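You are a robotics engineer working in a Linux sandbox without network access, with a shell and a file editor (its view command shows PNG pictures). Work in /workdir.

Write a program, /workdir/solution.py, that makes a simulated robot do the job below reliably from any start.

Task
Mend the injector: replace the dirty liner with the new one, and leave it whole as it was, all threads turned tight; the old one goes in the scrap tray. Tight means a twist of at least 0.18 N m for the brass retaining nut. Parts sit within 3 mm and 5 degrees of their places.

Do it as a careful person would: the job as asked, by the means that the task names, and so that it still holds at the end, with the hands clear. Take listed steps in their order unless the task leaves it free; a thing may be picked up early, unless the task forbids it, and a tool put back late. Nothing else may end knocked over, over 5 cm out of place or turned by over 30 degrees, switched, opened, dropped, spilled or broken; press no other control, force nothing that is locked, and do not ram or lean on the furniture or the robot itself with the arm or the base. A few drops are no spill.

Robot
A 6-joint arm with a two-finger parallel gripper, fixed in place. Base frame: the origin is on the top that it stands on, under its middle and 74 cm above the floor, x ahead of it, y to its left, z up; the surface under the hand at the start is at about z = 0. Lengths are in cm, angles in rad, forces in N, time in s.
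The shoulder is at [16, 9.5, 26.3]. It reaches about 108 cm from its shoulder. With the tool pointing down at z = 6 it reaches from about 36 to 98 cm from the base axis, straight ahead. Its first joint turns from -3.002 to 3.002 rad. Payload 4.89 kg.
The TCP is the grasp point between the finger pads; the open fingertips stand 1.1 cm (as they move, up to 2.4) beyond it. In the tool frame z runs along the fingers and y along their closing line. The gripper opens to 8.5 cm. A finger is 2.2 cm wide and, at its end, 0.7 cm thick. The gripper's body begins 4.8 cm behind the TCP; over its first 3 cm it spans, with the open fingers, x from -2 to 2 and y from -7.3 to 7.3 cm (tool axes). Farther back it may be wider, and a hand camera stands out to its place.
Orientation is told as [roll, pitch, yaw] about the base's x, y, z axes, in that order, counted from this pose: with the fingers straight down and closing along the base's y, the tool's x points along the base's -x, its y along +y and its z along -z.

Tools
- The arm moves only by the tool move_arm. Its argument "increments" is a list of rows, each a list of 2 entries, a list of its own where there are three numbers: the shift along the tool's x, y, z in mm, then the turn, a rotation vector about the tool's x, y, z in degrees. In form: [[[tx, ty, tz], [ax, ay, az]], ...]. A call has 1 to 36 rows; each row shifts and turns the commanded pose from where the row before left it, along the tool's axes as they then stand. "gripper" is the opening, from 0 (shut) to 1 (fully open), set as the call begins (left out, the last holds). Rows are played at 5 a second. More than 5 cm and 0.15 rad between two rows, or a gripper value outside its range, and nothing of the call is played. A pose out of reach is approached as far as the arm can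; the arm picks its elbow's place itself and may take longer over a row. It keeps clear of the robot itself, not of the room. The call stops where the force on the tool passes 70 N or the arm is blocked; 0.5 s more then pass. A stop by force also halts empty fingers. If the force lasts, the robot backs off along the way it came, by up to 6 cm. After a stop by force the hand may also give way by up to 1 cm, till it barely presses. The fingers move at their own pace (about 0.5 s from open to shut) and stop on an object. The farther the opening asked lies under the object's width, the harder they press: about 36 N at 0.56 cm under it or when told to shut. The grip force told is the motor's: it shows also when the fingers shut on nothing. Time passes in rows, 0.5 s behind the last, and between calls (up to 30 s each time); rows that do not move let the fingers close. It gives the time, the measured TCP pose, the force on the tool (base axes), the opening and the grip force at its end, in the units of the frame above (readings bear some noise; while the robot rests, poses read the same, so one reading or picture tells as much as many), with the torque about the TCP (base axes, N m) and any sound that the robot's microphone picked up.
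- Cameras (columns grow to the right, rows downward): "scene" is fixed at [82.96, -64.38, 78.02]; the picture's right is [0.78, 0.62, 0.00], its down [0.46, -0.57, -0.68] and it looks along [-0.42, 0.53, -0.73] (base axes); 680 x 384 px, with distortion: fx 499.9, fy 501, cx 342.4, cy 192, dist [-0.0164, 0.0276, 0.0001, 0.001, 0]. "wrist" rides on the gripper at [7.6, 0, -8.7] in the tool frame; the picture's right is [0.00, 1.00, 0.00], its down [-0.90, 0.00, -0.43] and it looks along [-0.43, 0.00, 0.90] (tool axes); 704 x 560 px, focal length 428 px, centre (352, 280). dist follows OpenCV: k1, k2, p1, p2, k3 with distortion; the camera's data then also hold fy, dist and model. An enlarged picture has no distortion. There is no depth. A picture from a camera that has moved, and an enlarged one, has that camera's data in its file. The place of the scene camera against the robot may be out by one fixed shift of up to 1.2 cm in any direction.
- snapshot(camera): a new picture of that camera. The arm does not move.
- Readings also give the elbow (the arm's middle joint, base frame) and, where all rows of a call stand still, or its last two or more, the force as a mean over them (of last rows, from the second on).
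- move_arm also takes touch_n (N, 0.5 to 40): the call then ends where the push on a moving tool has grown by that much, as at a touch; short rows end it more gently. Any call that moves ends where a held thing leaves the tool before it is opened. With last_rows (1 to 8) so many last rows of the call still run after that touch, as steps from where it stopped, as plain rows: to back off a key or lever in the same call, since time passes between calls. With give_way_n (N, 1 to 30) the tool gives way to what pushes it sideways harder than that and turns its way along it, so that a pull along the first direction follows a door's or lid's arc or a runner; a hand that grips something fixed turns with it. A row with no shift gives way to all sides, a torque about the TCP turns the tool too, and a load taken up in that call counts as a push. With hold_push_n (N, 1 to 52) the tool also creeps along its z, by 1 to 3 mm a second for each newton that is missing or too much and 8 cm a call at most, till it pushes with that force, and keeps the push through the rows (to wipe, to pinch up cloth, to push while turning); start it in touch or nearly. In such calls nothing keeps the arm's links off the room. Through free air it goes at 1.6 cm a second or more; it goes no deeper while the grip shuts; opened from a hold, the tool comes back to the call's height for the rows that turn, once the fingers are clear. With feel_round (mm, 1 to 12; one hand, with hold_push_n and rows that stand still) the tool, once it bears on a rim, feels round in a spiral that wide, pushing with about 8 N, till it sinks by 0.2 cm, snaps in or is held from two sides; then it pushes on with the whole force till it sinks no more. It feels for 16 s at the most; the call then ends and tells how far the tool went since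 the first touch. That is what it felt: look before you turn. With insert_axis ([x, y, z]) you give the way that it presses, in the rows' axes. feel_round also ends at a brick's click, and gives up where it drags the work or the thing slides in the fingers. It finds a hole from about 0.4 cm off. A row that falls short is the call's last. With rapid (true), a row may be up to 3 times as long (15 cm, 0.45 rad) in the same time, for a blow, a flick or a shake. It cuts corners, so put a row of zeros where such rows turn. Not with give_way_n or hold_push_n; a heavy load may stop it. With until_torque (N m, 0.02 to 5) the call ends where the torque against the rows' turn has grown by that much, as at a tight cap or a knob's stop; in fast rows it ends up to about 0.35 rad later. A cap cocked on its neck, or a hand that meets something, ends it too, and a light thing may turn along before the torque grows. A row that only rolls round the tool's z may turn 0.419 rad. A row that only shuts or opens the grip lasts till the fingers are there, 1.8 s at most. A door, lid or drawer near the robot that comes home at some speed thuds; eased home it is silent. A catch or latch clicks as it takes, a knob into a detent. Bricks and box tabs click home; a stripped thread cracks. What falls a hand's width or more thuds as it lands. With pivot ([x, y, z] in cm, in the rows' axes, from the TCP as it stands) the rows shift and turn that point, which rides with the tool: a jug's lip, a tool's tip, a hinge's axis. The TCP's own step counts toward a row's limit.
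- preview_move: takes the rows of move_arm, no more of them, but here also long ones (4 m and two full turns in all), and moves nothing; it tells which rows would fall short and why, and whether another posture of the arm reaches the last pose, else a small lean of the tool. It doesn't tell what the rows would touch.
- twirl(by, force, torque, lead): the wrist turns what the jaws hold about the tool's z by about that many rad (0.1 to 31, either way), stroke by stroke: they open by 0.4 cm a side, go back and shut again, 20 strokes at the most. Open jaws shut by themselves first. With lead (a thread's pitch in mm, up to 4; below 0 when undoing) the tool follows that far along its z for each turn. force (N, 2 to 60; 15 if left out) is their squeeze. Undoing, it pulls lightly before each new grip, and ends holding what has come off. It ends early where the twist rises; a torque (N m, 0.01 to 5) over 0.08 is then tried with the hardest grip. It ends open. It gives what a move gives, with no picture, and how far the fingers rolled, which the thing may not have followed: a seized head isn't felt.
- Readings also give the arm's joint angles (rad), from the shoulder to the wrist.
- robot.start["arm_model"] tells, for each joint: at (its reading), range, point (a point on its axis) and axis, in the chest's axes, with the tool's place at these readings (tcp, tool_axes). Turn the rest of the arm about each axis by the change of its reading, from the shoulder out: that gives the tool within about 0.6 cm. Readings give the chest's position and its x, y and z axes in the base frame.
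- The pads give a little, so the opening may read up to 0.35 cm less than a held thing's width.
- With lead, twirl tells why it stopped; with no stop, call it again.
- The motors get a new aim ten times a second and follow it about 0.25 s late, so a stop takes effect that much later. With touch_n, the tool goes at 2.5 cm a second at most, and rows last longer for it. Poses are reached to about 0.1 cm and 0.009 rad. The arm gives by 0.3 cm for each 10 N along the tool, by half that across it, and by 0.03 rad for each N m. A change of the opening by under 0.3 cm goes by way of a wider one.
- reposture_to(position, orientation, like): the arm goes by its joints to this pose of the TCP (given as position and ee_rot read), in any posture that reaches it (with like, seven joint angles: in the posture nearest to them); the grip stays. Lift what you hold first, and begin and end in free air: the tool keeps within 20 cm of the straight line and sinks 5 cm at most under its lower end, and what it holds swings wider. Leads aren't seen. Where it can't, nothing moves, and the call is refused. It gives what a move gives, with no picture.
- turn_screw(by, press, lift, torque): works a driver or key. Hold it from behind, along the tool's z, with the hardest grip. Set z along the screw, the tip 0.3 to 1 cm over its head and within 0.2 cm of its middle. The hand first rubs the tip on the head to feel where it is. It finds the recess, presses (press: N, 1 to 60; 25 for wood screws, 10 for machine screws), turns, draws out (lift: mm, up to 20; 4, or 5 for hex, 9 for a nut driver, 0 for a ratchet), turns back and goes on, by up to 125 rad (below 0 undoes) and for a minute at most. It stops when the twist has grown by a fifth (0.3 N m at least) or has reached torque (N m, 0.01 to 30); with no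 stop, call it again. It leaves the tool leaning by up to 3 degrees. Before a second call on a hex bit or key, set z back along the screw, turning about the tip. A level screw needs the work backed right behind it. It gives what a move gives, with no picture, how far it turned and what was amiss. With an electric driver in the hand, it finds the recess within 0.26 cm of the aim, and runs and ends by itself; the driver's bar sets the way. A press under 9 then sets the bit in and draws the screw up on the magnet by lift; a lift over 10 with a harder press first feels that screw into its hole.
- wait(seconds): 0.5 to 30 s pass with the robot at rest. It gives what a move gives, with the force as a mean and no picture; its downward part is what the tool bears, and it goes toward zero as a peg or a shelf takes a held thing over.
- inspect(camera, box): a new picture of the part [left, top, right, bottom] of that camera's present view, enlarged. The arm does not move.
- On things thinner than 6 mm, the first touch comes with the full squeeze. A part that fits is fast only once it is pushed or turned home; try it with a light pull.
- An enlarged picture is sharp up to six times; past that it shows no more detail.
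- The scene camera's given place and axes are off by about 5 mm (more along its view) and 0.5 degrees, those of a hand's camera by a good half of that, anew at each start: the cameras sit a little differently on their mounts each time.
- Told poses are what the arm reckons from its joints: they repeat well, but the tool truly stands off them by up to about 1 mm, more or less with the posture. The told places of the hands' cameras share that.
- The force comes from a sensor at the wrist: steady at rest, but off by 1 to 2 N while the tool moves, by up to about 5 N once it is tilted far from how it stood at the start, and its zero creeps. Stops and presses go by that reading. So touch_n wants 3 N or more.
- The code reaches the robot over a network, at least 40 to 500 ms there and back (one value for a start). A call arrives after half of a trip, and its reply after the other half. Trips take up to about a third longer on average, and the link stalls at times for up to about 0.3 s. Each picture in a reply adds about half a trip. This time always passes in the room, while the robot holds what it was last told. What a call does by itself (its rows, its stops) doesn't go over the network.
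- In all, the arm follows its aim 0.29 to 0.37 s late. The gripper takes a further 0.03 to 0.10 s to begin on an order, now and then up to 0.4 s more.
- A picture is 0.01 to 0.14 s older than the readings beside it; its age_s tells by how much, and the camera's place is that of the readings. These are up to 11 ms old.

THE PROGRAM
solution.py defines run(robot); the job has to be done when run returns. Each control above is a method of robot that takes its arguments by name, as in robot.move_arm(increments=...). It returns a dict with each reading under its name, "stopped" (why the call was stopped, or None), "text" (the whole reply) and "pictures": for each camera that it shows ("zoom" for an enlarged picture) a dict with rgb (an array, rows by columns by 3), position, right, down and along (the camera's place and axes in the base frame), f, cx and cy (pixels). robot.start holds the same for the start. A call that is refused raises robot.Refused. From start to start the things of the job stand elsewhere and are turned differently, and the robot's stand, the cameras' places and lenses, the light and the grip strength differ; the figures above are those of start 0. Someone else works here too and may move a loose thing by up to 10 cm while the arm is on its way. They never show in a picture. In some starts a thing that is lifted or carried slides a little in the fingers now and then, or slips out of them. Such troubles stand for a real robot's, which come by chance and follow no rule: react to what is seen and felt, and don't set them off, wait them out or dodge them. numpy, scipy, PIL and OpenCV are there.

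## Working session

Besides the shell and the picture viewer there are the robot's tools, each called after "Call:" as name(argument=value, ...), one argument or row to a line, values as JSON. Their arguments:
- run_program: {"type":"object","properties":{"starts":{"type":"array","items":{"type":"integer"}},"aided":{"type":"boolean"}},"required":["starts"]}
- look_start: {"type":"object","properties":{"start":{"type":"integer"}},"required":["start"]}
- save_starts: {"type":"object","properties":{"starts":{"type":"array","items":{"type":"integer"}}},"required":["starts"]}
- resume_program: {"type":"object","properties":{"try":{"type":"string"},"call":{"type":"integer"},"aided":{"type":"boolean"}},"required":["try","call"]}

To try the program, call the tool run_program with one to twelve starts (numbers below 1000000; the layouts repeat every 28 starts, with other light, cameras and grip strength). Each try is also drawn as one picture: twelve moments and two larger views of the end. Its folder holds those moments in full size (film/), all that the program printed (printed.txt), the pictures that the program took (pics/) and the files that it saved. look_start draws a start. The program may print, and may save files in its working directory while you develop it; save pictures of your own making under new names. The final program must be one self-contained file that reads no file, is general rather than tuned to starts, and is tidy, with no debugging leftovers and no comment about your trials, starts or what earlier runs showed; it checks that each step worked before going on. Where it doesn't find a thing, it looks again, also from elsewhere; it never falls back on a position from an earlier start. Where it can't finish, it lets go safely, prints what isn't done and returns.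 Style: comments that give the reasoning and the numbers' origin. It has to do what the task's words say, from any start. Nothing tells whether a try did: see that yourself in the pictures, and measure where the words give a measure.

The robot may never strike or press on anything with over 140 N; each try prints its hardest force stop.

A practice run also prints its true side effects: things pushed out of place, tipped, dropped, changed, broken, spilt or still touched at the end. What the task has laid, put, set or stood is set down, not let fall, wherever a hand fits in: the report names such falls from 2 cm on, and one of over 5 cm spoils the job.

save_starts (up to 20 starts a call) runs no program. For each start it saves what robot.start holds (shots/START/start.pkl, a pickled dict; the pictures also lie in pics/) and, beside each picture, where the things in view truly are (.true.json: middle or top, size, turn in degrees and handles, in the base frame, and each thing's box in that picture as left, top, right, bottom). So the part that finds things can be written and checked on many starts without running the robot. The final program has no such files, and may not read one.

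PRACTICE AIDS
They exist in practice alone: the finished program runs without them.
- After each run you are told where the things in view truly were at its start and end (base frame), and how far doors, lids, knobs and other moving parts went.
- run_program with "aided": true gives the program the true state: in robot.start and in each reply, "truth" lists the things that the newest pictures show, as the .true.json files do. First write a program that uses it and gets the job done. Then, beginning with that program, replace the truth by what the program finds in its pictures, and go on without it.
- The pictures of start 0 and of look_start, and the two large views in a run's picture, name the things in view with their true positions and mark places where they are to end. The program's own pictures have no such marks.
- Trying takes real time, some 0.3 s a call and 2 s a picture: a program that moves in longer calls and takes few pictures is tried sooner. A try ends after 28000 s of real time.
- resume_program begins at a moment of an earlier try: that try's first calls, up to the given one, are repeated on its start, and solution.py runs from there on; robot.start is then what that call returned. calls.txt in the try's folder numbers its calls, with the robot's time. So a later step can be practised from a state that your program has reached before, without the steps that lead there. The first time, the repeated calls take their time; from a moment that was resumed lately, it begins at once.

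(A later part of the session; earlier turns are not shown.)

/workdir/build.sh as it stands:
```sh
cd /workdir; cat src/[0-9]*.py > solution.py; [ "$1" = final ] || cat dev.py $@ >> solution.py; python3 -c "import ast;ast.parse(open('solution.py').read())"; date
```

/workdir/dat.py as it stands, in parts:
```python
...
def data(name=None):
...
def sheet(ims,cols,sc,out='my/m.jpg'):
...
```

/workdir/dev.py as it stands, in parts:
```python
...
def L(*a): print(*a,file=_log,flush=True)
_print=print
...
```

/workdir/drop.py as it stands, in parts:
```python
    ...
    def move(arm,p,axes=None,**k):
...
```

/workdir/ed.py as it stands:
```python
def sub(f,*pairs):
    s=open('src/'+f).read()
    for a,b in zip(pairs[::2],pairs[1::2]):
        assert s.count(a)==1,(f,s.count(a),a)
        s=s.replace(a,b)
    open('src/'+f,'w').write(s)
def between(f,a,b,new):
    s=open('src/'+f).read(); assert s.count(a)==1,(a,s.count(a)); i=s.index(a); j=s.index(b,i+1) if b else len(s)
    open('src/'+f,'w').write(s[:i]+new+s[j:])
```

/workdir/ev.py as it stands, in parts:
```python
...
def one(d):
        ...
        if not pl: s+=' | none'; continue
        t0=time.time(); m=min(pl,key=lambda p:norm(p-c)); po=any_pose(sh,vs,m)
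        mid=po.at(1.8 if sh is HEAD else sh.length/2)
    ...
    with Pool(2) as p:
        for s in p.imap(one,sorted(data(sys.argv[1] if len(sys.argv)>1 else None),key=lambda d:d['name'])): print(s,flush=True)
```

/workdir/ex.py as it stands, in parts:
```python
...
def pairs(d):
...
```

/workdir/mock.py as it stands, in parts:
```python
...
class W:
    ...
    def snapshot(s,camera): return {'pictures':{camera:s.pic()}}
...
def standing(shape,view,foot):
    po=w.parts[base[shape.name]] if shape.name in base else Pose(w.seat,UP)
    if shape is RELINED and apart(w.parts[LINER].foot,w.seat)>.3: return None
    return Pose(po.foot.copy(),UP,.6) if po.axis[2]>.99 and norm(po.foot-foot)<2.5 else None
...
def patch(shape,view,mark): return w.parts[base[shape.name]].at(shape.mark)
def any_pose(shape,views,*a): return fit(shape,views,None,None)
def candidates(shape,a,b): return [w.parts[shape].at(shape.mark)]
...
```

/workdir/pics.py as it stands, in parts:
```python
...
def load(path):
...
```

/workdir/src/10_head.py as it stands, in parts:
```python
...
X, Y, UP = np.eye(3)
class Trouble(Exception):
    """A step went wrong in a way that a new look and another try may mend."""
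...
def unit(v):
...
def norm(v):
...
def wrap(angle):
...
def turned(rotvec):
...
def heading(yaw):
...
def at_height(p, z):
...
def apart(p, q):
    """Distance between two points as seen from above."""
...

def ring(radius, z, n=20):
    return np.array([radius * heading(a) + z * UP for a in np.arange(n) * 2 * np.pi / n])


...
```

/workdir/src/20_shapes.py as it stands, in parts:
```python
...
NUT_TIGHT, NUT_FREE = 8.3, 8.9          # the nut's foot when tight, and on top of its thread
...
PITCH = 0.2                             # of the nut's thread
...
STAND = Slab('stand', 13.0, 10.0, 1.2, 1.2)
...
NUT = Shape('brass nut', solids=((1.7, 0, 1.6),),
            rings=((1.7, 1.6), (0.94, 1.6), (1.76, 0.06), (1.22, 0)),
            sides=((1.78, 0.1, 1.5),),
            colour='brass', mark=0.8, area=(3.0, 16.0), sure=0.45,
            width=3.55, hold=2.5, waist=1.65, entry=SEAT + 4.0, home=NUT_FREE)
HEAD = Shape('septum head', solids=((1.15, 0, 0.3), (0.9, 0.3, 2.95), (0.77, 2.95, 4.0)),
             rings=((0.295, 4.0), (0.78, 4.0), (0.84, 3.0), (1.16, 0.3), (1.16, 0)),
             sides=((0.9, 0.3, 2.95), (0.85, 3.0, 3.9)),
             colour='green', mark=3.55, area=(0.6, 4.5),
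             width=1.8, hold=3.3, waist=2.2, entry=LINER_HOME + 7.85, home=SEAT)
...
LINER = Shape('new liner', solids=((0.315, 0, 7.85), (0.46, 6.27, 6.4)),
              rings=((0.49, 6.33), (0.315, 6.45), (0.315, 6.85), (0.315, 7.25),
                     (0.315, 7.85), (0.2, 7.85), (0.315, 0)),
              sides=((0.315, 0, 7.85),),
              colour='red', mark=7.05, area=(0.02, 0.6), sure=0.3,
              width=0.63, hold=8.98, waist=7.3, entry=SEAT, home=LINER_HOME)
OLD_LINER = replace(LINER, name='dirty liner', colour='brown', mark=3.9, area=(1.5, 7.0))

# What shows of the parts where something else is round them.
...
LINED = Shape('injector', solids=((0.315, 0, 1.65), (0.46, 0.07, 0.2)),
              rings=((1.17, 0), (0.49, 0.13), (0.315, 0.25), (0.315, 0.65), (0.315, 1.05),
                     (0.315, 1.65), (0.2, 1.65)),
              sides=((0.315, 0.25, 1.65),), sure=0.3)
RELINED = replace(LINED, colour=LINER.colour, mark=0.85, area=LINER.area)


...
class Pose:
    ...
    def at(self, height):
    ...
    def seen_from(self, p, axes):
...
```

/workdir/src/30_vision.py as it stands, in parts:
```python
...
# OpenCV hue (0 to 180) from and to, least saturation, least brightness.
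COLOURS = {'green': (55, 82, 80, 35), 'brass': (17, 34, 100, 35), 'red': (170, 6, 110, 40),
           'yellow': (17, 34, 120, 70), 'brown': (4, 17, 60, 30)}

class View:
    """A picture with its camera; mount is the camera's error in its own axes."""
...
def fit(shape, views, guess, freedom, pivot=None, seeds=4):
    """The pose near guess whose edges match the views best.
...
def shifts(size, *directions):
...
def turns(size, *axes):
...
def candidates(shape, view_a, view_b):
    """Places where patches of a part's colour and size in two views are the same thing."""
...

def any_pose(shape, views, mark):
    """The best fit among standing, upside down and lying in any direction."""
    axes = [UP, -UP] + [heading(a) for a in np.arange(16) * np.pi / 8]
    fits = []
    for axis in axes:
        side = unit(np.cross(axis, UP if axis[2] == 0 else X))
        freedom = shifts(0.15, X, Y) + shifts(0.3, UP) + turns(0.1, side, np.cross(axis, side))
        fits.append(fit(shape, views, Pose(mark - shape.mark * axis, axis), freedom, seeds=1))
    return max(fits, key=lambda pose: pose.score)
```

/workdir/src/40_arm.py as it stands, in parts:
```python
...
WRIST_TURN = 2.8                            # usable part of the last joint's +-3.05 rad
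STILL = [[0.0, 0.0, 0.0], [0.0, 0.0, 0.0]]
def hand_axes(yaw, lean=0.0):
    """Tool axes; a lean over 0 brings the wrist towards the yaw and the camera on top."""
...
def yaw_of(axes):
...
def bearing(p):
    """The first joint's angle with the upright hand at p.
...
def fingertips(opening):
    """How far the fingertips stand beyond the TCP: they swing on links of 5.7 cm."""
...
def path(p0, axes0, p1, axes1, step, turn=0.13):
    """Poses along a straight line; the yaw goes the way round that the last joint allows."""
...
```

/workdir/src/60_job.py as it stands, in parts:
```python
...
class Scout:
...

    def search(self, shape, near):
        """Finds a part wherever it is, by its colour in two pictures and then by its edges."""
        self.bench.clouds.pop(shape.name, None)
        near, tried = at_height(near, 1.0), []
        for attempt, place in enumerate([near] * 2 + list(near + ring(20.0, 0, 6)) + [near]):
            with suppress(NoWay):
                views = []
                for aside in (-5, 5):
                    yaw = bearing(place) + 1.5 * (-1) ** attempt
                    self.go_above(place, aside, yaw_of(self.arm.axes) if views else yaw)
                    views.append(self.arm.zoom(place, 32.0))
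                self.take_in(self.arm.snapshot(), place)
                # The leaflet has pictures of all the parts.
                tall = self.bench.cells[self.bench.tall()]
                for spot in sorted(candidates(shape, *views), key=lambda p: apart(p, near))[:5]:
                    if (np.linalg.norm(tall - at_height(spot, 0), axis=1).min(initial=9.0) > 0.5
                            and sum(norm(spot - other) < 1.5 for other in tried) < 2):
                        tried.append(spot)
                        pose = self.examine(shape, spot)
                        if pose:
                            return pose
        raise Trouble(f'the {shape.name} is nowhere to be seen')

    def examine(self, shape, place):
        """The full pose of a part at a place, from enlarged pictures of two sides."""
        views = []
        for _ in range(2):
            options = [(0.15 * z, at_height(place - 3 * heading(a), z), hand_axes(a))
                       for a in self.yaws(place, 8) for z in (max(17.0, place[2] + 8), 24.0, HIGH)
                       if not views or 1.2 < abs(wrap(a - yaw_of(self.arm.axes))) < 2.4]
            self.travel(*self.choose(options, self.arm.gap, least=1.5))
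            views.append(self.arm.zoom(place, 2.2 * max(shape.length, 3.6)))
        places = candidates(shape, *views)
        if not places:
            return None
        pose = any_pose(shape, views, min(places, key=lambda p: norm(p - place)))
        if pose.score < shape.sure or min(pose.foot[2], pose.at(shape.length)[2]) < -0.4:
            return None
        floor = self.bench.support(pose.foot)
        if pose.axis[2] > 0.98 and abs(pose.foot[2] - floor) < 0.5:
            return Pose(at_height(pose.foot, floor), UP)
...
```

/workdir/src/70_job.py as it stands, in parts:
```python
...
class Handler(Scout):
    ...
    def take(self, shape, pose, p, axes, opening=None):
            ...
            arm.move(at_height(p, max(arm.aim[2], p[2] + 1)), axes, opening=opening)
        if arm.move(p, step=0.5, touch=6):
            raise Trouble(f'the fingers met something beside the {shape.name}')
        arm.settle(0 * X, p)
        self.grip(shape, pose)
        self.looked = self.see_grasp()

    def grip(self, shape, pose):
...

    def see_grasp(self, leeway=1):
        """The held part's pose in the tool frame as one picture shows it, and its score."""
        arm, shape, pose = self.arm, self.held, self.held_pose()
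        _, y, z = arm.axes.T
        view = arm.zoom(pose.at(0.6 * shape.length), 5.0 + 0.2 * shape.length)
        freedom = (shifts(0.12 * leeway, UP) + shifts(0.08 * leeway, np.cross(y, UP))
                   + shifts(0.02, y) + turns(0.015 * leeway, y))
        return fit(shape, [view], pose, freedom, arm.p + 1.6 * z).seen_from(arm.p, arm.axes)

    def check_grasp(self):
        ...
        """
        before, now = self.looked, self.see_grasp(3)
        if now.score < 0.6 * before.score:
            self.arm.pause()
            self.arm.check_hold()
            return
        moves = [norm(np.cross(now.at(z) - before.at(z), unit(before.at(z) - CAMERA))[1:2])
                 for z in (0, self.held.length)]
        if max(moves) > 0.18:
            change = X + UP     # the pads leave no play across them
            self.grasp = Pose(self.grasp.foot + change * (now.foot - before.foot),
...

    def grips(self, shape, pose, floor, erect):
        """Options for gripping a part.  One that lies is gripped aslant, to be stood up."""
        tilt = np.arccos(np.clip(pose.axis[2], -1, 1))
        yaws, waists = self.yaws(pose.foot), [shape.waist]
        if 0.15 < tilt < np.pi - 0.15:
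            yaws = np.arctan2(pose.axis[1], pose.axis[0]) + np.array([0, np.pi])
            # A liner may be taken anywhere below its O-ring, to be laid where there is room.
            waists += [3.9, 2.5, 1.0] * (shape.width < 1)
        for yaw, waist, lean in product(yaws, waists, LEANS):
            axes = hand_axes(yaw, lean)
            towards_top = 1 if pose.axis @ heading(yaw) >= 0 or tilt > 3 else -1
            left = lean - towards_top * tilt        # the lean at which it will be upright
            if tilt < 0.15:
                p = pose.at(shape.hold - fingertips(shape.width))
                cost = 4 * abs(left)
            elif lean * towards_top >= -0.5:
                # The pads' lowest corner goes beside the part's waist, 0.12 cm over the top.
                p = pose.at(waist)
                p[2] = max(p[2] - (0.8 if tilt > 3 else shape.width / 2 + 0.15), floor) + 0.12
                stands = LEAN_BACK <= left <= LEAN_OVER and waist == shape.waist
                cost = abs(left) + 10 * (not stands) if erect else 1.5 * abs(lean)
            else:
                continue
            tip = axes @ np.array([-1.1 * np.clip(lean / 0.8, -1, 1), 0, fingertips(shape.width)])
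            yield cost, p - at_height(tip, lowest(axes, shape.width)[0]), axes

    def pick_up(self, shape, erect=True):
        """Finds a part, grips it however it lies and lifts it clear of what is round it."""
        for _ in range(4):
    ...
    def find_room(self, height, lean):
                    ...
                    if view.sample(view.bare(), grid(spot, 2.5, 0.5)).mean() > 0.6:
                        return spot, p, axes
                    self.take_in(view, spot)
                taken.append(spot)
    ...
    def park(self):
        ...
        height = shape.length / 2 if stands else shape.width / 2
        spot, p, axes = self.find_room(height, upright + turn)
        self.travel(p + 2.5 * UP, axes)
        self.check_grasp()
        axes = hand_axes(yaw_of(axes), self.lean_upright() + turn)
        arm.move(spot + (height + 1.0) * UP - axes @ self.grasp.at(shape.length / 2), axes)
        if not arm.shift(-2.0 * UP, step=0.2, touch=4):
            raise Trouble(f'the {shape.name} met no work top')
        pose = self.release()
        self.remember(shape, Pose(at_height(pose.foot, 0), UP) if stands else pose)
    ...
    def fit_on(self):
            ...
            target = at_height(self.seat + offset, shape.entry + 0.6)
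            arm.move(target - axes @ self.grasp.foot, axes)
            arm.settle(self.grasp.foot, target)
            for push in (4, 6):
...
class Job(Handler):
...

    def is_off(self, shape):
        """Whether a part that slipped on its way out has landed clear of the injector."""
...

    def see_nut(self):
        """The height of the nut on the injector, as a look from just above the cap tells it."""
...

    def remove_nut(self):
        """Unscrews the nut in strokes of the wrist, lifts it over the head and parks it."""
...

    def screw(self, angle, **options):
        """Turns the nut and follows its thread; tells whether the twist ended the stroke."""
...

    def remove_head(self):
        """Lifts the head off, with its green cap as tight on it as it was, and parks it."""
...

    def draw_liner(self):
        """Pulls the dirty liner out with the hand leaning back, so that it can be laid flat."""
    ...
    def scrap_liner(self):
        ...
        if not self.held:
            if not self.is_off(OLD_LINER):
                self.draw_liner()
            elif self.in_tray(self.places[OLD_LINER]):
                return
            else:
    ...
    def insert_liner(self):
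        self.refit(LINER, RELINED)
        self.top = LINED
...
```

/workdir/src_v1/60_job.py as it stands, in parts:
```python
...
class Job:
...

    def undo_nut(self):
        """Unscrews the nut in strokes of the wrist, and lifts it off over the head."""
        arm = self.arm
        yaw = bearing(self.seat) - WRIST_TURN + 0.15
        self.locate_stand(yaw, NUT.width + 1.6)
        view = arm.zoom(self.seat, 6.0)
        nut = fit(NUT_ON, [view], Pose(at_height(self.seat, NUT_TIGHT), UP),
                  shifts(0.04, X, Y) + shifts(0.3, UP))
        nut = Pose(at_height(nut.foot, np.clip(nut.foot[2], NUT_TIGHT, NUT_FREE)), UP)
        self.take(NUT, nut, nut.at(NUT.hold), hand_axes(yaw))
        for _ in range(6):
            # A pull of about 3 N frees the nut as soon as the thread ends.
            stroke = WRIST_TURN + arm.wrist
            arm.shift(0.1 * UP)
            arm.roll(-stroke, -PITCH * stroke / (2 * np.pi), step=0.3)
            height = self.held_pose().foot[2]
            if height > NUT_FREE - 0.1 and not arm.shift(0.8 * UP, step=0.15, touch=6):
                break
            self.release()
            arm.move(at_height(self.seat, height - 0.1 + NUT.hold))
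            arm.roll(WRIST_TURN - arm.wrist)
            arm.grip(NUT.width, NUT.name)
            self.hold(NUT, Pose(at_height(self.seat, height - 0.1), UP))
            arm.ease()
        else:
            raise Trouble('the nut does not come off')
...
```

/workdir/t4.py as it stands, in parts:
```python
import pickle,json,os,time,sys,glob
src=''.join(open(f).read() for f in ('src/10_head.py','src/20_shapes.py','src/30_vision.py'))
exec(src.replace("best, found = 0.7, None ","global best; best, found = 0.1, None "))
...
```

```bash
cd /workdir && python3 - <<'E'
from ed import *
sub('20_shapes.py',
"""OLD_LINER = replace(LINER, name='dirty liner', colour='brown', mark=3.9, area=(1.5, 7.0))
""",
"""# The dirty one shows no band, and its O-ring splits the brown patch in two.
OLD_LINER = replace(LINER, name='dirty liner', colour='brown', mark=3.1, area=(0.7, 7.0),
                    rings=((0.49, 6.33), (0.315, 6.22), (0.315, 6.45), (0.315, 7.85), (0.315, 0)))
""")
sub('30_vision.py',
"'brass': (17, 34, 100, 35), 'red': (170, 6, 110, 40),","'brass': (17, 34, 60, 35), 'red': (168, 6, 70, 40),",
"'brown': (4, 17, 60, 30)}","'brown': (2, 17, 45, 18)}")
between('30_vision.py','def any_pose(',None,'''def any_pose(shape, views, mark):
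    """The best fit among standing, leaning, lying and upside down, in any direction."""
    fits = []
    for tilt in np.radians([0, 35, 65, 90, 115, 145, 180]):
        for way in ring(1.0, 0, 1 + int(15.5 * np.sin(tilt))):
            axis, side = np.cos(tilt) * UP + np.sin(tilt) * way, np.cross(UP, way)
            # The middle of a long patch says little about the place along the part.
            freedom = (shifts(0.15, side, np.cross(axis, side)) + shifts(0.12 * shape.area[1] ** 0.5, axis)
                       + turns(0.1, side, np.cross(axis, side)))
            fits.append(fit(shape, views, Pose(mark - shape.mark * axis, axis), freedom, seeds=1))
    return max(fits, key=lambda pose: pose.score)

''')
E
cat >> dat.py <<'E'
def old():
    from ex import pairs
    from pics import load
    import re
    for r in ('016_start20','016_start22','016_start23','016_start31'):
        for f,m,l in list(pairs('runs/'+r))[::2]:
            g=re.search(r'TRUE dirty liner (\[.*?\]) tilt (\S+) yaw (\S+)',l); vs=[]
            for x in f:
                v=View(load(x),m); vs.append(dict(rgb=v.rgb,f=v.f[0],cx=v.centre[0],cy=v.centre[1],position=v.eye,right=v.axes[:,0],down=v.axes[:,1],along=v.axes[:,2]))
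            yield dict(run=r,name='dirty liner',shape=OLD_LINER,search=vs,ex=vs,tall=np.zeros((0,3)),t=dict(centre=eval(g[1]),tilt=int(g[2]),yaw=float(g[3])))
E
sed -i "s/sorted(data(sys.argv\[1\] if len(sys.argv)>1 else None),key/sorted(list(data(sys.argv[1] if len(sys.argv)>1 else None))+(list(old()) if sys.argv[1:]==['dirty'] else []),key/; s/m=min(pl,key=lambda p:norm(p-c)); po=any_pose(sh,vs,m)/ps=sorted([any_pose(sh,vs,m) for m in pl[:3]],key=lambda p:-p.score); po=ps[0]; s+=' '+str(np.array([p.score for p in ps[1:]]))/" ev.py
OMP_NUM_THREADS=1 OPENBLAS_NUM_THREADS=1 timeout 570 python3 ev.py dirty
```

```text
start1  dirty tilt  88 search 2/4 [0.36] | 2 sc 0.59 err [-0.05 -0.   -0.03] tilt  87 dy   94 [0.36] | 2 sc 0.58 err [-0.04  0.   -0.01] tilt  87 dy   94 15s
start10 dirty tilt  88 search 1/2 [0.33 0.3 ] | 4 sc 0.56 err [ 0.04 -0.06  0.  ] tilt  88 dy   91 [0.32 0.28] | 4 sc 0.55 err [ 0.04 -0.06  0.02] tilt  88 dy   91 22s
start14 dirty tilt   0 search 0/0 [] | 1 sc 0.62 err [-0.09 -0.02 -0.04] tilt   0 [] | 1 sc 0.62 err [-0.09 -0.03 -0.07] tilt   0 8s
start16 dirty tilt  88 search 1/3 [0.36] | 2 sc 0.59 err [ 0.13  0.   -0.02] tilt  89 dy   93 [0.43 0.37] | 3 sc 0.57 err [ 0.1   0.01 -0.03] tilt  87 dy   93 17s
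start18 dirty tilt   0 search 0/2 [] | 1 sc 0.61 err [ 0.03 -0.04 -0.04] tilt   0 [] | 1 sc 0.61 err [ 0.01 -0.02 -0.06] tilt   0 8s
start2  dirty tilt   0 search 0/2 [0.34 0.33] | 3 sc 0.54 err [-0.03 -0.05 -0.02] tilt   0 [0.34 0.32] | 3 sc 0.55 err [-0.01 -0.07 -0.06] tilt   0 22s
start24 dirty tilt   0 search 0/2 [0.37 0.36] | 3 sc 0.62 err [-0.02 -0.09 -0.03] tilt   0 [0.35] | 2 sc 0.62 err [-0.01 -0.09 -0.04] tilt   0 14s
start26 dirty tilt   0 search 0/1 [] | 1 sc 0.55 err [-0.11 -0.   -0.06] tilt   0 [0.39] | 2 sc 0.63 err [-0.14  0.01 -0.05] tilt   0 15s
start5  dirty tilt   0 search 0/2 [0.43 0.37] | 4 sc 0.64 err [ 0.02  0.01 -0.07] tilt   0 [0.39 0.38] | 4 sc 0.44 err [ 2.61 -6.05 -0.94] tilt 167 21s
start7  dirty tilt  88 search 1/3 | none [0.36] | 2 sc 0.53 err [-0.03 -0.02  0.06] tilt  87 dy  -98 16s
start9  dirty tilt  88 search 1/3 [0.32] | 2 sc 0.62 err [-0.11 -0.09  0.08] tilt  89 dy  -88 [] | 1 sc 0.60 err [-0.13 -0.09  0.04] tilt  88 dy  -88 8s
start20 dirty tilt  78 search 1/2 [0.35] | 2 sc 0.36 err [5.85 3.3  4.24] tilt 161 dy   79 16s
start20 dirty tilt  78 search 1/2 [0.35] | 2 sc 0.38 err [5.98 2.84 4.38] tilt 156 dy   83 15s
start20 dirty tilt  78 search 1/2 [0.35] | 2 sc 0.36 err [5.87 3.3  4.2 ] tilt 161 dy   79 15s
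start22 dirty tilt  90 search 1/3 [0.33 0.31] | 3 sc 0.53 err [ 0.11 -0.01 -0.07] tilt  91 dy   91 23s
start22 dirty tilt  90 search 1/1 [] | 1 sc 0.54 err [ 0.09  0.   -0.03] tilt  90 dy   91 8s
start22 dirty tilt  90 search 1/3 [0.33 0.32] | 3 sc 0.50 err [ 0.09  0.02 -0.06] tilt  90 dy   90 21s
start22 dirty tilt  88 search 1/1 [] | 1 sc 0.53 err [ 0.1  -0.04 -0.16] tilt  88 dy   87 8s
start23 dirty tilt  88 search 1/1 [] | 1 sc 0.58 err [-0.06 -0.05  0.01] tilt  89 dy   91 8s
start23 dirty tilt  88 search 1/1 [] | 1 sc 0.56 err [-0.06 -0.01  0.03] tilt  89 dy   91 8s
start23 dirty tilt  88 search 0/1 [] | 1 sc 0.34 err [7.37 5.61 4.89] tilt 161 dy  -68 8s
start23 dirty tilt  88 search 1/1 [] | 1 sc 0.57 err [-0.08 -0.01  0.  ] tilt  88 dy   91 8s
start31 dirty tilt  88 search 1/4 [0.39 0.35] | 4 sc 0.56 err [ 0.09  0.11 -0.11] tilt  89 dy   90 22s
start31 dirty tilt  88 search 2/2 [0.35] | 2 sc 0.52 err [ 0.14  0.13 -0.05] tilt  87 dy   91 16s
start31 dirty tilt  88 search 2/2 [0.32] | 2 sc 0.53 err [ 0.1   0.15 -0.15] tilt  88 dy   90 15s
start31 dirty tilt  88 search 0/0 | none
```

```bash
cd /workdir && python3 - <<'E'
from dat import *
ims=[]
o=list(old())
for d in (o[0],o[-1]): ims+=[v['rgb'] for v in d['ex']]
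for d in data('dirty'):
    if d['run'][9:]=='7': ims+=[v['rgb'] for v in d['ex'][:2]]
sheet(ims,3,0.6)
E
OMP_NUM_THREADS=1 OPENBLAS_NUM_THREADS=1 timeout 570 python3 ev.py nut | cut -c1-170;  OMP_NUM_THREADS=1 OPENBLAS_NUM_THREADS=1 timeout 570 python3 ev.py new | cut -c1-170
```

```text
start1  brass tilt   0 search 1/1 [] | 1 sc 0.63 err [ 0.03 -0.03 -0.13] tilt   2 [] | 1 sc 0.62 err [ 0.02 -0.01 -0.11] tilt   2 8s
start10 brass tilt 180 search 1/1 [] | 1 sc 0.40 err [ 0.   -0.1  -0.08] tilt 176 [] | 1 sc 0.45 err [ 0.1  -0.02  0.21] tilt 173 9s
start14 brass tilt   0 search 1/1 [] | 1 sc 0.63 err [-0.11  0.03  0.  ] tilt   1 [] | 1 sc 0.63 err [-0.1   0.04  0.01] tilt   1 8s
start16 brass tilt  33 search 1/1 [] | 1 sc 0.59 err [ 0.13 -0.05 -0.03] tilt  33 dy   57 [] | 1 sc 0.59 err [ 0.14 -0.05 -0.05] tilt  33 dy   57 8s
start18 brass tilt   0 search 1/1 [] | 1 sc 0.65 err [ 0.05 -0.03  0.1 ] tilt   1 [] | 1 sc 0.64 err [ 0.06 -0.04  0.05] tilt   2 8s
start2  brass tilt   0 search 1/1 [] | 1 sc 0.59 err [ 0.   -0.1   0.01] tilt   2 [] | 1 sc 0.59 err [ 0.   -0.11  0.  ] tilt   2 8s
start24 brass tilt   0 search 1/1 [] | 1 sc 0.64 err [-0.05 -0.03 -0.01] tilt   2 [] | 1 sc 0.66 err [-0.09 -0.04  0.05] tilt   1 8s
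start26 brass tilt   0 search 1/1 [] | 1 sc 0.59 err [-0.11 -0.   -0.09] tilt   3 [] | 1 sc 0.63 err [-0.16 -0.02 -0.05] tilt   2 8s
start5  brass tilt   0 search 1/1 [] | 1 sc 0.65 err [ 0.06 -0.01  0.  ] tilt   2 [] | 1 sc 0.68 err [ 0.04 -0.02  0.01] tilt   2 8s
start7  brass tilt   0 search 1/1 [] | 1 sc 0.66 err [-0.09 -0.04  0.07] tilt   2 [] | 1 sc 0.63 err [-0.07 -0.06  0.  ] tilt   2 7s
start9  brass tilt   0 search 1/1 [] | 1 sc 0.66 err [-0.15 -0.07  0.08] tilt   1 [] | 1 sc 0.68 err [-0.17 -0.08  0.05] tilt   1 7s
start1  new l tilt   0 search 1/1 [] | 1 sc 0.51 err [-0.09 -0.   -0.08] tilt   0 [] | 1 sc 0.52 err [-0.09 -0.02 -0.15] tilt   0 9s
start10 new l tilt  88 search 1/1 [] | 1 sc 0.45 err [ 0.03 -0.13 -0.  ] tilt  87 dy  109 [] | 1 sc 0.44 err [ 0.   -0.13  0.03] tilt  88 dy  109 9s
start14 new l tilt   0 search 1/1 [] | 1 sc 0.52 err [-0.13 -0.08 -0.04] tilt   0 [] | 1 sc 0.52 err [-0.11 -0.08 -0.05] tilt   0 9s
start16 new l tilt  88 search 1/1 [] | 1 sc 0.59 err [0.08 0.03 0.03] tilt  89 dy  -94 [] | 1 sc 0.58 err [ 0.09  0.03 -0.01] tilt  87 dy  -94 9s
start18 new l tilt   0 search 1/1 [] | 1 sc 0.46 err [ 0.14  0.01 -0.08] tilt   0 [] | 1 sc 0.46 err [ 0.13  0.03 -0.05] tilt   0 10s
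start2  new l tilt   0 search 1/1 [] | 1 sc 0.43 err [-1.11  0.88  5.31] tilt 153 [] | 1 sc 0.43 err [-1.12  0.89  5.33] tilt 152 10s
start24 new l tilt   0 search 1/1 [] | 1 sc 0.55 err [-0.03 -0.07 -0.05] tilt   0 [] | 1 sc 0.56 err [-0.07 -0.06  0.  ] tilt   0 9s
start26 new l tilt  88 search 1/1 [] | 1 sc 0.54 err [-0.1   0.04 -0.06] tilt  88 dy   94 [] | 1 sc 0.55 err [-0.11  0.05 -0.05] tilt  87 dy   94 10s
start5  new l tilt  88 search 1/3 [] | 1 sc 0.55 err [ 0.01 -0.07  0.  ] tilt  89 dy  -88 [] | 1 sc 0.55 err [ 0.02 -0.07  0.  ] tilt  89 dy  -88 8s
start7  new l tilt   0 search 1/1 [] | 1 sc 0.50 err [-0.03 -0.02 -0.06] tilt   0 [] | 1 sc 0.51 err [-0.03 -0.04 -0.1 ] tilt   0 9s
start9  new l tilt   0 search 1/1 [] | 1 sc 0.51 err [-0.1  -0.14 -0.03] tilt   0 [] | 1 sc 0.51 err [-0.12 -0.12  0.04] tilt   0 9s
```

View /workdir/my/m.jpg

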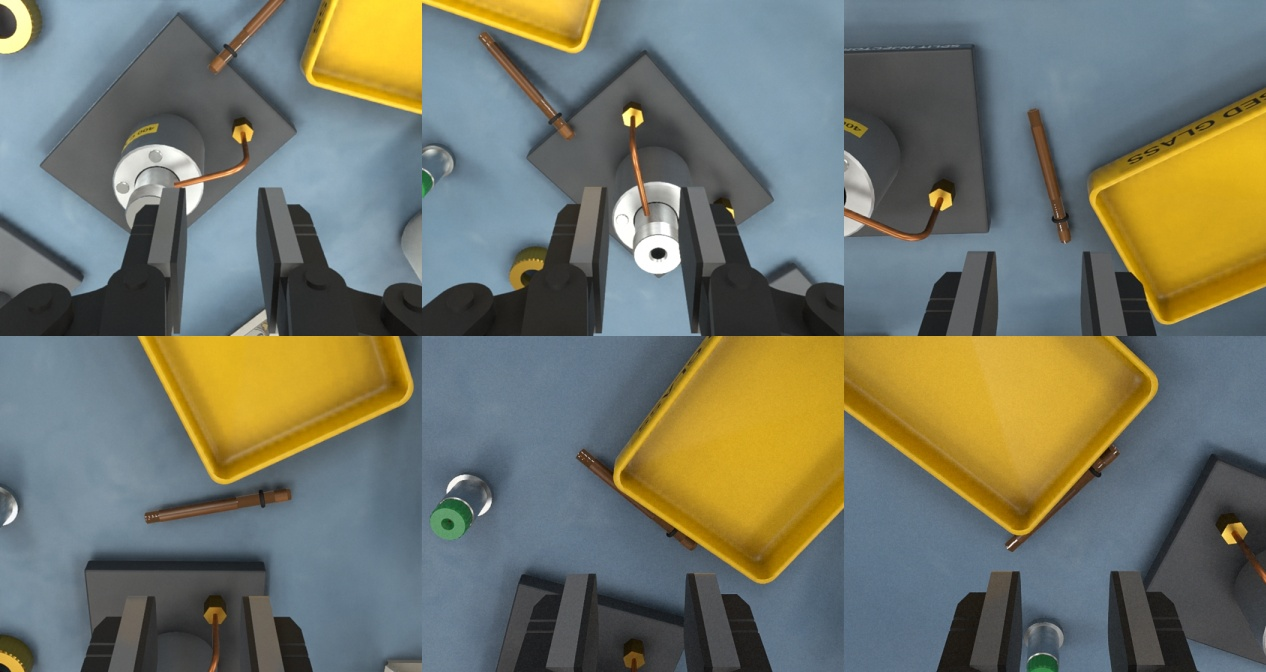

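```bash
cd /workdir && python3 - <<'E'
from ed import *
sub('20_shapes.py',
"""RELINED = replace(LINED, colour=LINER.colour, mark=0.85, area=LINER.area)
""","""NEWLY_LINED = replace(LINED, colour=LINER.colour, mark=0.85, area=LINER.area)
STILL_LINED = replace(LINED, colour=OLD_LINER.colour, mark=0.95, area=(0.15, 1.5))
""")
sub('70_job.py','self.refit(LINER, RELINED)','self.refit(LINER, NEWLY_LINED)')
between('30_vision.py','def any_pose(',None,'''def all_poses(shape, views, mark):
    """Fits of a part as standing, leaning, lying and upside down, in every direction."""
    for tilt in np.radians([0, 35, 65, 90, 115, 145, 180]):
        for way in ring(1.0, 0, 1 + int(15.5 * np.sin(tilt))):
            axis, side = np.cos(tilt) * UP + np.sin(tilt) * way, np.cross(UP, way)
            across = side, np.cross(axis, side)
            freedom = shifts(0.3, axis) + shifts(0.15, *across) + turns(0.1, *across)
            yield fit(shape, views, Pose(mark - shape.mark * axis, axis), freedom, seeds=1)

''')
between('60_job.py','    def search(self',None,'''    def search(self, shape, near):
        """Finds a part wherever it is: right at a place, then from high up and all round."""
        self.bench.clouds.pop(shape.name, None)
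        near, tried = at_height(near, near[2] if apart(near, self.seat) < 2 else 2.0), []
        pose = self.examine(shape, near)
        for attempt, place in enumerate([near] * 2 + list(near + ring(20.0, 0, 6)) + [near]):
            if pose:
                return pose
            with suppress(NoWay):
                views = []
                for aside in (-5, 5):
                    yaw = bearing(place) + 1.5 * (-1) ** attempt
                    self.go_above(place, aside, yaw_of(self.arm.axes) if views else yaw)
                    views.append(self.arm.zoom(place, 32.0))
                self.take_in(self.arm.snapshot(), place)
                for spot in self.sightings(shape, views, near):
                    if not pose and sum(norm(spot - other) < 1.5 for other in tried) < 2:
                        tried.append(spot)
                        pose = self.examine(shape, spot)
        if pose is None:
            raise Trouble(f'the {shape.name} is nowhere to be seen')
        return pose

    def sightings(self, shape, views, near):
        """The three nearest places at which two views show a part's colour.

        The leaflet has pictures of all the parts, and the tubes are as brown as the old liner.
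        """
        tall, stand = self.bench.cells[self.bench.tall()], self.bench.clouds[STAND.name]
        spots = [spot for spot in candidates(shape, *views)
                 if distance(tall, at_height(spot, 0)) > 0.5
                 and (shape is not OLD_LINER or distance(stand[stand[:, 2] > 3], spot) > 0.9)]
        return sorted(spots, key=lambda spot: apart(spot, near))[:3]

    def examine(self, shape, place):
        """The full pose of a part near a place, from enlarged pictures of up to four sides.

        In two views a right fit scores from 0.4 up, mostly over 0.5; a wrong one up to 0.44.
        """
        views, yaws, best = [], [], Pose(place, UP)
        with suppress(NoWay):
            while len(views) < 4 and best.score < 0.47:
                options = [(0.15 * z, at_height(place - 2.5 * heading(a), z), hand_axes(a))
                           for a in self.yaws(place) for z in (max(17, place[2] + 8), 24, HIGH)
                           if all(1.0 < abs(wrap(a - other)) for other in yaws)
                           and not (yaws and abs(wrap(a - yaws[-1])) > 2.4)]
                self.travel(*self.choose(options, self.arm.gap, least=1.5))
                yaws.append(yaw_of(self.arm.axes))
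                views.append(self.arm.zoom(place, max(2.2 * shape.length, 12.0)))
                spots = self.sightings(shape, views[-2:], place) if len(views) > 1 else []
                for pose in (pose for spot in spots for pose in all_poses(shape, views[-2:], spot)):
                    # Only the stand can hold a part up in the air.
                    low = min(pose.foot[2], pose.at(shape.length)[2])
                    if (pose.score > best.score and low > -0.4
                            and (low < 3 or apart(pose.foot, self.seat) < 4)):
                        best, place = pose, pose.at(shape.length / 2)
        if best.score < 0.39:
            return None
        floor = self.bench.support(best.foot)
        if best.axis[2] > 0.98 and abs(best.foot[2] - floor) < 0.5:
            return Pose(at_height(best.foot, floor), UP)
        return best

''')
sub('10_head.py','''def ring(radius''','''def distance(cloud, p):
    return np.linalg.norm(cloud - p, axis=1).min(initial=np.inf)


def ring(radius''')
# --- handling
sub('70_job.py',
'''        if arm.move(p, step=0.5, touch=6):
            raise Trouble(f'the fingers met something beside the {shape.name}')
        arm.settle(0 * X, p)
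''','''        if arm.move(p, step=0.5, touch=6):
            if arm.p[2] > p[2] + 0.25:
                raise Trouble(f'the fingers met something beside the {shape.name}')
            arm.shift(0.15 * UP)    # off the surface that the part lies on
        arm.settle(0 * X, p)
''',
'''    def see_grasp(self, leeway=1):
        """The held part's pose in the tool frame as one picture shows it, and its score."""
        arm, shape, pose = self.arm, self.held, self.held_pose()
        _, y, z = arm.axes.T
        view = arm.zoom(pose.at(0.6 * shape.length), 5.0 + 0.2 * shape.length)
        freedom = (shifts(0.12 * leeway, UP) + shifts(0.08 * leeway, np.cross(y, UP))
                   + shifts(0.02, y) + turns(0.015 * leeway, y))
        return fit(shape, [view], pose, freedom, arm.p + 1.6 * z).seen_from(arm.p, arm.axes)
''','''    def see_grasp(self, leeway=1, sunk=0.0):
        """The held part's pose in the tool frame as one picture shows it, and its score."""
        arm, shape, pose = self.arm, self.held, self.held_pose()
        pose.foot[2] -= sunk
        _, y, z = arm.axes.T
        view = arm.zoom(pose.at(0.6 * shape.length), 5.0 + 0.2 * shape.length)
        freedom = (shifts(0.12 * leeway, UP) + shifts(0.08 * leeway, np.cross(y, UP))
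                   + shifts(0.02, y) + turns(0.015 * leeway, y))
        return fit(shape, [view], pose, freedom, arm.p + 1.6 * z).seen_from(arm.p, arm.axes)
''',
'''        before, now = self.looked, self.see_grasp(3)
        if now.score < 0.6 * before.score:
            self.arm.pause()
            self.arm.check_hold()
            return
''','''        before, now = self.looked, self.see_grasp(3)
        for sunk in (1.2, 2.4):     # the pads cover 3 cm of a part at the most
            if now.score < 0.75 * before.score:
                now = max(now, self.see_grasp(3, sunk), key=lambda pose: pose.score)
        if now.score < 0.6 * before.score:
            self.arm.pause()
            self.arm.check_hold()
            return
''')
between('70_job.py','    def grips(self','    def pick_up(','''    def grips(self, shape, pose, floor, erect):
        """Options for gripping a part.  One that lies is gripped aslant, to be stood up."""
        tilt = np.arccos(np.clip(pose.axis[2], -1, 1))
        yaws, waists = self.yaws(pose.foot), [shape.waist]
        if 0.15 < tilt < np.pi - 0.15:
            yaws = np.arctan2(pose.axis[1], pose.axis[0]) + np.array([0, np.pi])
            # A liner may be taken anywhere below its O-ring, to be laid where there is room.
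            waists += [3.9, 2.5, 1.0] * (shape.width < 1)
        for yaw, waist, lean in product(yaws, waists, LEANS):
            axes = hand_axes(yaw, lean)
            towards_top = 1 if pose.axis @ heading(yaw) >= 0 or tilt > 3 else -1
            left = lean - towards_top * tilt        # the lean at which it will be upright
            if tilt < 0.9:
                p = pose.at(shape.hold - fingertips(shape.width))
                p[2] = max(p[2] - 1.1 * abs(np.sin(left) * (tilt > 0.15)), floor + 0.12)
                cost = 4 * abs(left)
            elif lean * towards_top >= (0.7 if waist > 6 else -0.5):    # clear of the O-ring
                # The pads' lowest corner goes beside the part's waist, 0.12 cm over the top.
                p = pose.at(waist)
                p[2] = max(p[2] - (0.8 if tilt > 3 else shape.width / 2 + 0.15), floor) + 0.12
                stands = LEAN_BACK <= left <= LEAN_OVER and waist == shape.waist
                cost = abs(left) + 10 * (not stands) if erect else 1.5 * abs(lean)
            else:
                continue
            tip = axes @ np.array([-1.1 * np.clip(lean / 0.8, -1, 1), 0, fingertips(shape.width)])
            yield cost, p - at_height(tip, lowest(axes, shape.width)[0]), axes

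''')
sub('70_job.py','''        self.travel(p + 2.5 * UP, axes)
        self.check_grasp()
        axes = hand_axes(yaw_of(axes), self.lean_upright() + turn)
        arm.move(spot + (height + 1.0) * UP - axes @ self.grasp.at(shape.length / 2), axes)
        if not arm.shift(-2.0 * UP, step=0.2, touch=4):
            raise Trouble(f'the {shape.name} met no work top')
''','''        for above, step, touch in ((1.5, 4.0, 6), (-1.0, 0.2, 4)):
            self.check_grasp()
            axes = hand_axes(yaw_of(axes), self.lean_upright() + turn)
            p = spot + (height + above) * UP - axes @ self.grasp.at(shape.length / 2)
            if arm.move(p, axes, step, touch):
                break
        else:
            raise Trouble(f'the {shape.name} met no work top')
''','''        spot, p, axes = self.find_room(height, upright + turn)
''','''        spot, axes = self.find_room(height, upright + turn)
''','''                        return spot, p, axes
''','''                        return spot, axes
''','''            arm.move(target - axes @ self.grasp.foot, axes)
''','''            if arm.move(target - axes @ self.grasp.foot, axes, touch=GUARD):
                raise Trouble(f'the {shape.name} met something over the injector')
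''')
between('70_job.py','    def is_off(self','    def see_nut(','''    def seated(self, shape):
        """Whether the nut or the head is still in its place, or has slipped back into it."""
        pose = self.locate(shape) if shape in self.lost else self.places.get(shape)
        return pose is None or self.on_injector(pose) and pose.foot[2] < shape.home + 0.3

    def remove(self, shape, take_off):
        """Parks a part of the injector; one that has fallen well clear can wait where it is."""
        if not self.held:
            if self.seated(shape):
                take_off()
            elif apart(self.places[shape].foot, self.seat) < 3.0:
                self.pick_up(shape)
            else:
                return
        self.park()

''')
between('70_job.py','    def remove_nut(self','    def screw(','''    def undo_nut(self):
        """Unscrews the nut in strokes of the wrist and lifts it over the head."""
        arm = self.arm
        self.nut_at_start = self.nut_at_start or self.see_nut()
        for _ in range(7):
            self.grip_nut(WRIST_TURN - 0.1)
            if self.nut_height < NUT_FREE:
                # A push of about 3 N steadies the stand.  In the last turn a pull of as
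                # much frees the nut as soon as the thread ends.
                arm.shift((0.1 if self.nut_height > NUT_FREE - PITCH else -0.1) * UP)
                self.screw(-WRIST_TURN - arm.wrist, step=0.3, until_torque=0.5)
            if self.nut_height > NUT_FREE - 0.05:
                if not arm.shift(0.8 * UP, step=0.15, touch=6):
                    break
                self.nut_height = NUT_FREE - 0.05
        else:
            raise Trouble('the nut does not come off')
        self.nut_height = NUT_FREE
        self.looked = self.see_grasp()
        self.pull_off(NUT.entry)

    def remove_nut(self):
        self.remove(NUT, self.undo_nut)

''')
between('70_job.py','    def remove_head(self','    def draw_liner(','''    def lift_head(self):
        """Lifts the head off, with its green cap as tight on it as it was."""
        self.top = HEAD
        options = [(0, self.seat + HEAD.hold * UP, hand_axes(a)) for a in self.yaws(self.seat)]
        _, axes = self.choose(options, HEAD.opening, without=['injector', HEAD.name])
        self.locate_stand(axes, HEAD.opening)
        self.take(HEAD, Pose(self.seat, UP), self.seat + HEAD.hold * UP, axes)
        self.top = LINED
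        self.pull_off(HEAD.entry)

    def remove_head(self):
        self.remove(HEAD, self.lift_head)

''')
sub('70_job.py','''            if not self.is_off(OLD_LINER):
                self.draw_liner()
            elif self.in_tray(self.places[OLD_LINER]):
''','''            if OLD_LINER not in self.places or self.sits(STILL_LINED):
                self.draw_liner()
            elif self.in_tray(self.locate(OLD_LINER)):
''')
E
sed -i 's/^any_pose=_wrap.*/Job.examine=_wrap(Job.examine,"examine",lambda j,sh,*a:_tr(_key(sh))); Job.sightings=_wrap(Job.sightings,"sightings"); Job.sits=_wrap(Job.sits,"sits"); Job.nudge=_wrap(Job.nudge,"nudge"); Job.park=_wrap(Job.park,"park",lambda j:_tr("nut","head","liner"))/; s/; candidates=_wrap(candidates,.candidates.)//' dev.py
sed -i 's/^def any_pose(shape,views,\*a): return fit(shape,views,None,None)/def all_poses(shape,views,*a): return [fit(shape,views,None,None)]/; s/    if shape is RELINED and apart(w.parts\[LINER\].foot,w.seat)>.3: return None/    if shape is NEWLY_LINED and apart(w.parts[LINER].foot,w.seat)>.3: return None\n    if shape is STILL_LINED and apart(w.parts[OLD_LINER].foot,w.seat)>.3: return None/' mock.py
timeout 550 python3 mock.py 0 14 0.004 2>&1 | cut -c1-150 | tail -90
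```

```text
-- 0
   slip brass nut [ 39.72 -25.4    0.  ] [0. 0. 1.]
While taking the nut off: the part slipped from the fingers.
The nut is tight at 0.39 N m.
The injector is mended.
   True 144 276
-- 1
   slip dirty liner [ 44.75 -31.25   1.61] [-0.43  0.9   0.  ]
While scrapping the dirty liner: the part slipped from the fingers.
The nut is tight at 0.39 N m.
The injector is mended.
   True 161 302
-- 2
   slip brass nut [ 46.34 -30.87   0.  ] [0. 0. 1.]
While putting the nut back: the part slipped from the fingers.
The nut is tight at 0.37 N m.
The injector is mended.
   True 182 354
-- 3
   slip brass nut [ 55.4  -18.04   1.6 ] [-0. -0. -1.]
While taking the nut off: the part slipped from the fingers.
   slip brass nut [51.35 -9.22  1.6 ] [-0. -0. -1.]
While putting the nut back: the part slipped from the fingers.
The nut is tight at 0.36 N m.
The injector is mended.
   True 189 366
-- 4
   slip dirty liner [ 38.48 -33.08   0.42] [0.29 0.96 0.  ]
While scrapping the dirty liner: the part slipped from the fingers.
The nut is tight at 0.39 N m.
The injector is mended.
   True 161 302
-- 5
   slip brass nut [ 49.3  -16.17   0.  ] [0. 0. 1.]
While taking the nut off: the part slipped from the fingers.
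   slip septum head [ 55.22 -38.8    1.  ] [-0.48 -0.88  0.  ]
While taking the head off: the part slipped from the fingers.
The nut is tight at 0.39 N m.
The injector is mended.
   True 167 328
-- 6
The nut is tight at 0.39 N m.
The injector is mended.
   True 142 277
-- 7
The nut is tight at 0.39 N m.
The injector is mended.
   True 142 277
-- 8
The nut is tight at 0.39 N m.
The injector is mended.
   True 142 277
-- 9
The nut is tight at 0.39 N m.
The injector is mended.
   True 142 277
-- 10
The nut is tight at 0.39 N m.
The injector is mended.
   True 142 277
-- 11
The nut is tight at 0.39 N m.
The injector is mended.
   True 142 277
-- 12
   slip brass nut [ 50.98 -32.64   0.  ] [0. 0. 1.]
While taking the nut off: the part slipped from the fingers.
The nut is tight at 0.33 N m.
The injector is mended.
   True 138 265
-- 13
While putting the head back: the part slipped from the fingers.
   slip brass nut [ 39.74 -16.37   1.6 ] [-0. -0. -1.]
While putting the nut back: the part slipped from the fingers.
The nut is tight at 0.37 N m.
The injector is mended.
   True 185 359
```

```bash
cd /workdir && python3 - <<'E'
from ed import *
sub('60_job.py',"near[2] if apart(near, self.seat) < 2 else 2.0","SEAT + 1 if apart(near, self.seat) < 2 else 2.0")
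E
cat > drop.py <<'E'

# ---------------- deliberate drops (practice only)
def _install(plan):
    _mv=Arm.move; st={'step':None,'job':None,'done':set()}
    _rng=np.random.default_rng(SEED[0])
    for m in ('remove_nut','remove_head','scrap_liner','insert_liner','refit_head','refit_nut','tighten'):
        def mk(f,m):
            def g(j): st['step'],st['job']=m,j; return f(j)
            return g
        setattr(Job,m,mk(getattr(Job,m),m))
    def move(arm,p,axes=None,step=4.0,touch=None,opening=None):
        j=st['job']; mode=plan.get(st['step'])
        if j and j.held and mode and st['step'] not in st['done'] and (touch==7 if mode=='lift' else apart(arm.aim,p)>6 and not touch):
            st['done'].add(st['step']); ax=arm.aim_axes if axes is None else axes
            if mode=='slide':
                d=_rng.uniform(.3,2.6 if j.held is HEAD else 1.0); L('SLIDE',j.held.name,d)
                for g in (j.grasp,j.looked): g.foot=g.foot+d*arm.axes.T@UP
                return _mv(arm,p,axes,step,touch,opening)
            way=path(arm.aim,arm.aim_axes,p,ax,0.1); q,a=way[int(_rng.uniform(.1,.9)*len(way))]
            if mode=='tilt':
                a=a@turned(_rng.uniform(.5,.9)*Y); q=q+UP
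            try: _mv(arm,q,a)
            except Trouble as e: L('no way to drop',e); return _mv(arm,p,axes,step,touch,opening)
            L('DROP',mode,j.held.name,q)
            d=(arm.aim_axes.T@(unit(p-q)*(0 if mode=='lift' else _rng.uniform(5,25)))).tolist()
            arm.play([[d,[0,0,0]]]*2,gripper=(arm.width+0.4)/8.5); arm.play([STILL]*2,gripper=0.0); arm.aim,arm.aim_axes=arm.p,arm.axes; arm.check_hold()
        return _mv(arm,p,axes,step,touch,opening)
    Arm.move=move
SEED=[0]; _run2=run
def run(robot):
    SEED[0]=int(robot.start['pictures']['wrist']['rgb'].sum())+SALT
    r=np.random.default_rng(SEED[0]); plan=PLAN(r); L('PLAN',plan); _print(plan); _install(plan); _run2(robot)
E
cat > plan.py <<'E'
SALT=0
PLAN=lambda r:{str(s):str(r.choice(['carry','tilt','lift','slide'],p=[.3,.3,.25,.15])) for s in r.choice(['remove_nut','remove_head','scrap_liner','insert_liner','refit_head','refit_nut'],3,replace=False)}
E
sh build.sh drop.py plan.py
```

```text
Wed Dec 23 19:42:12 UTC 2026
```

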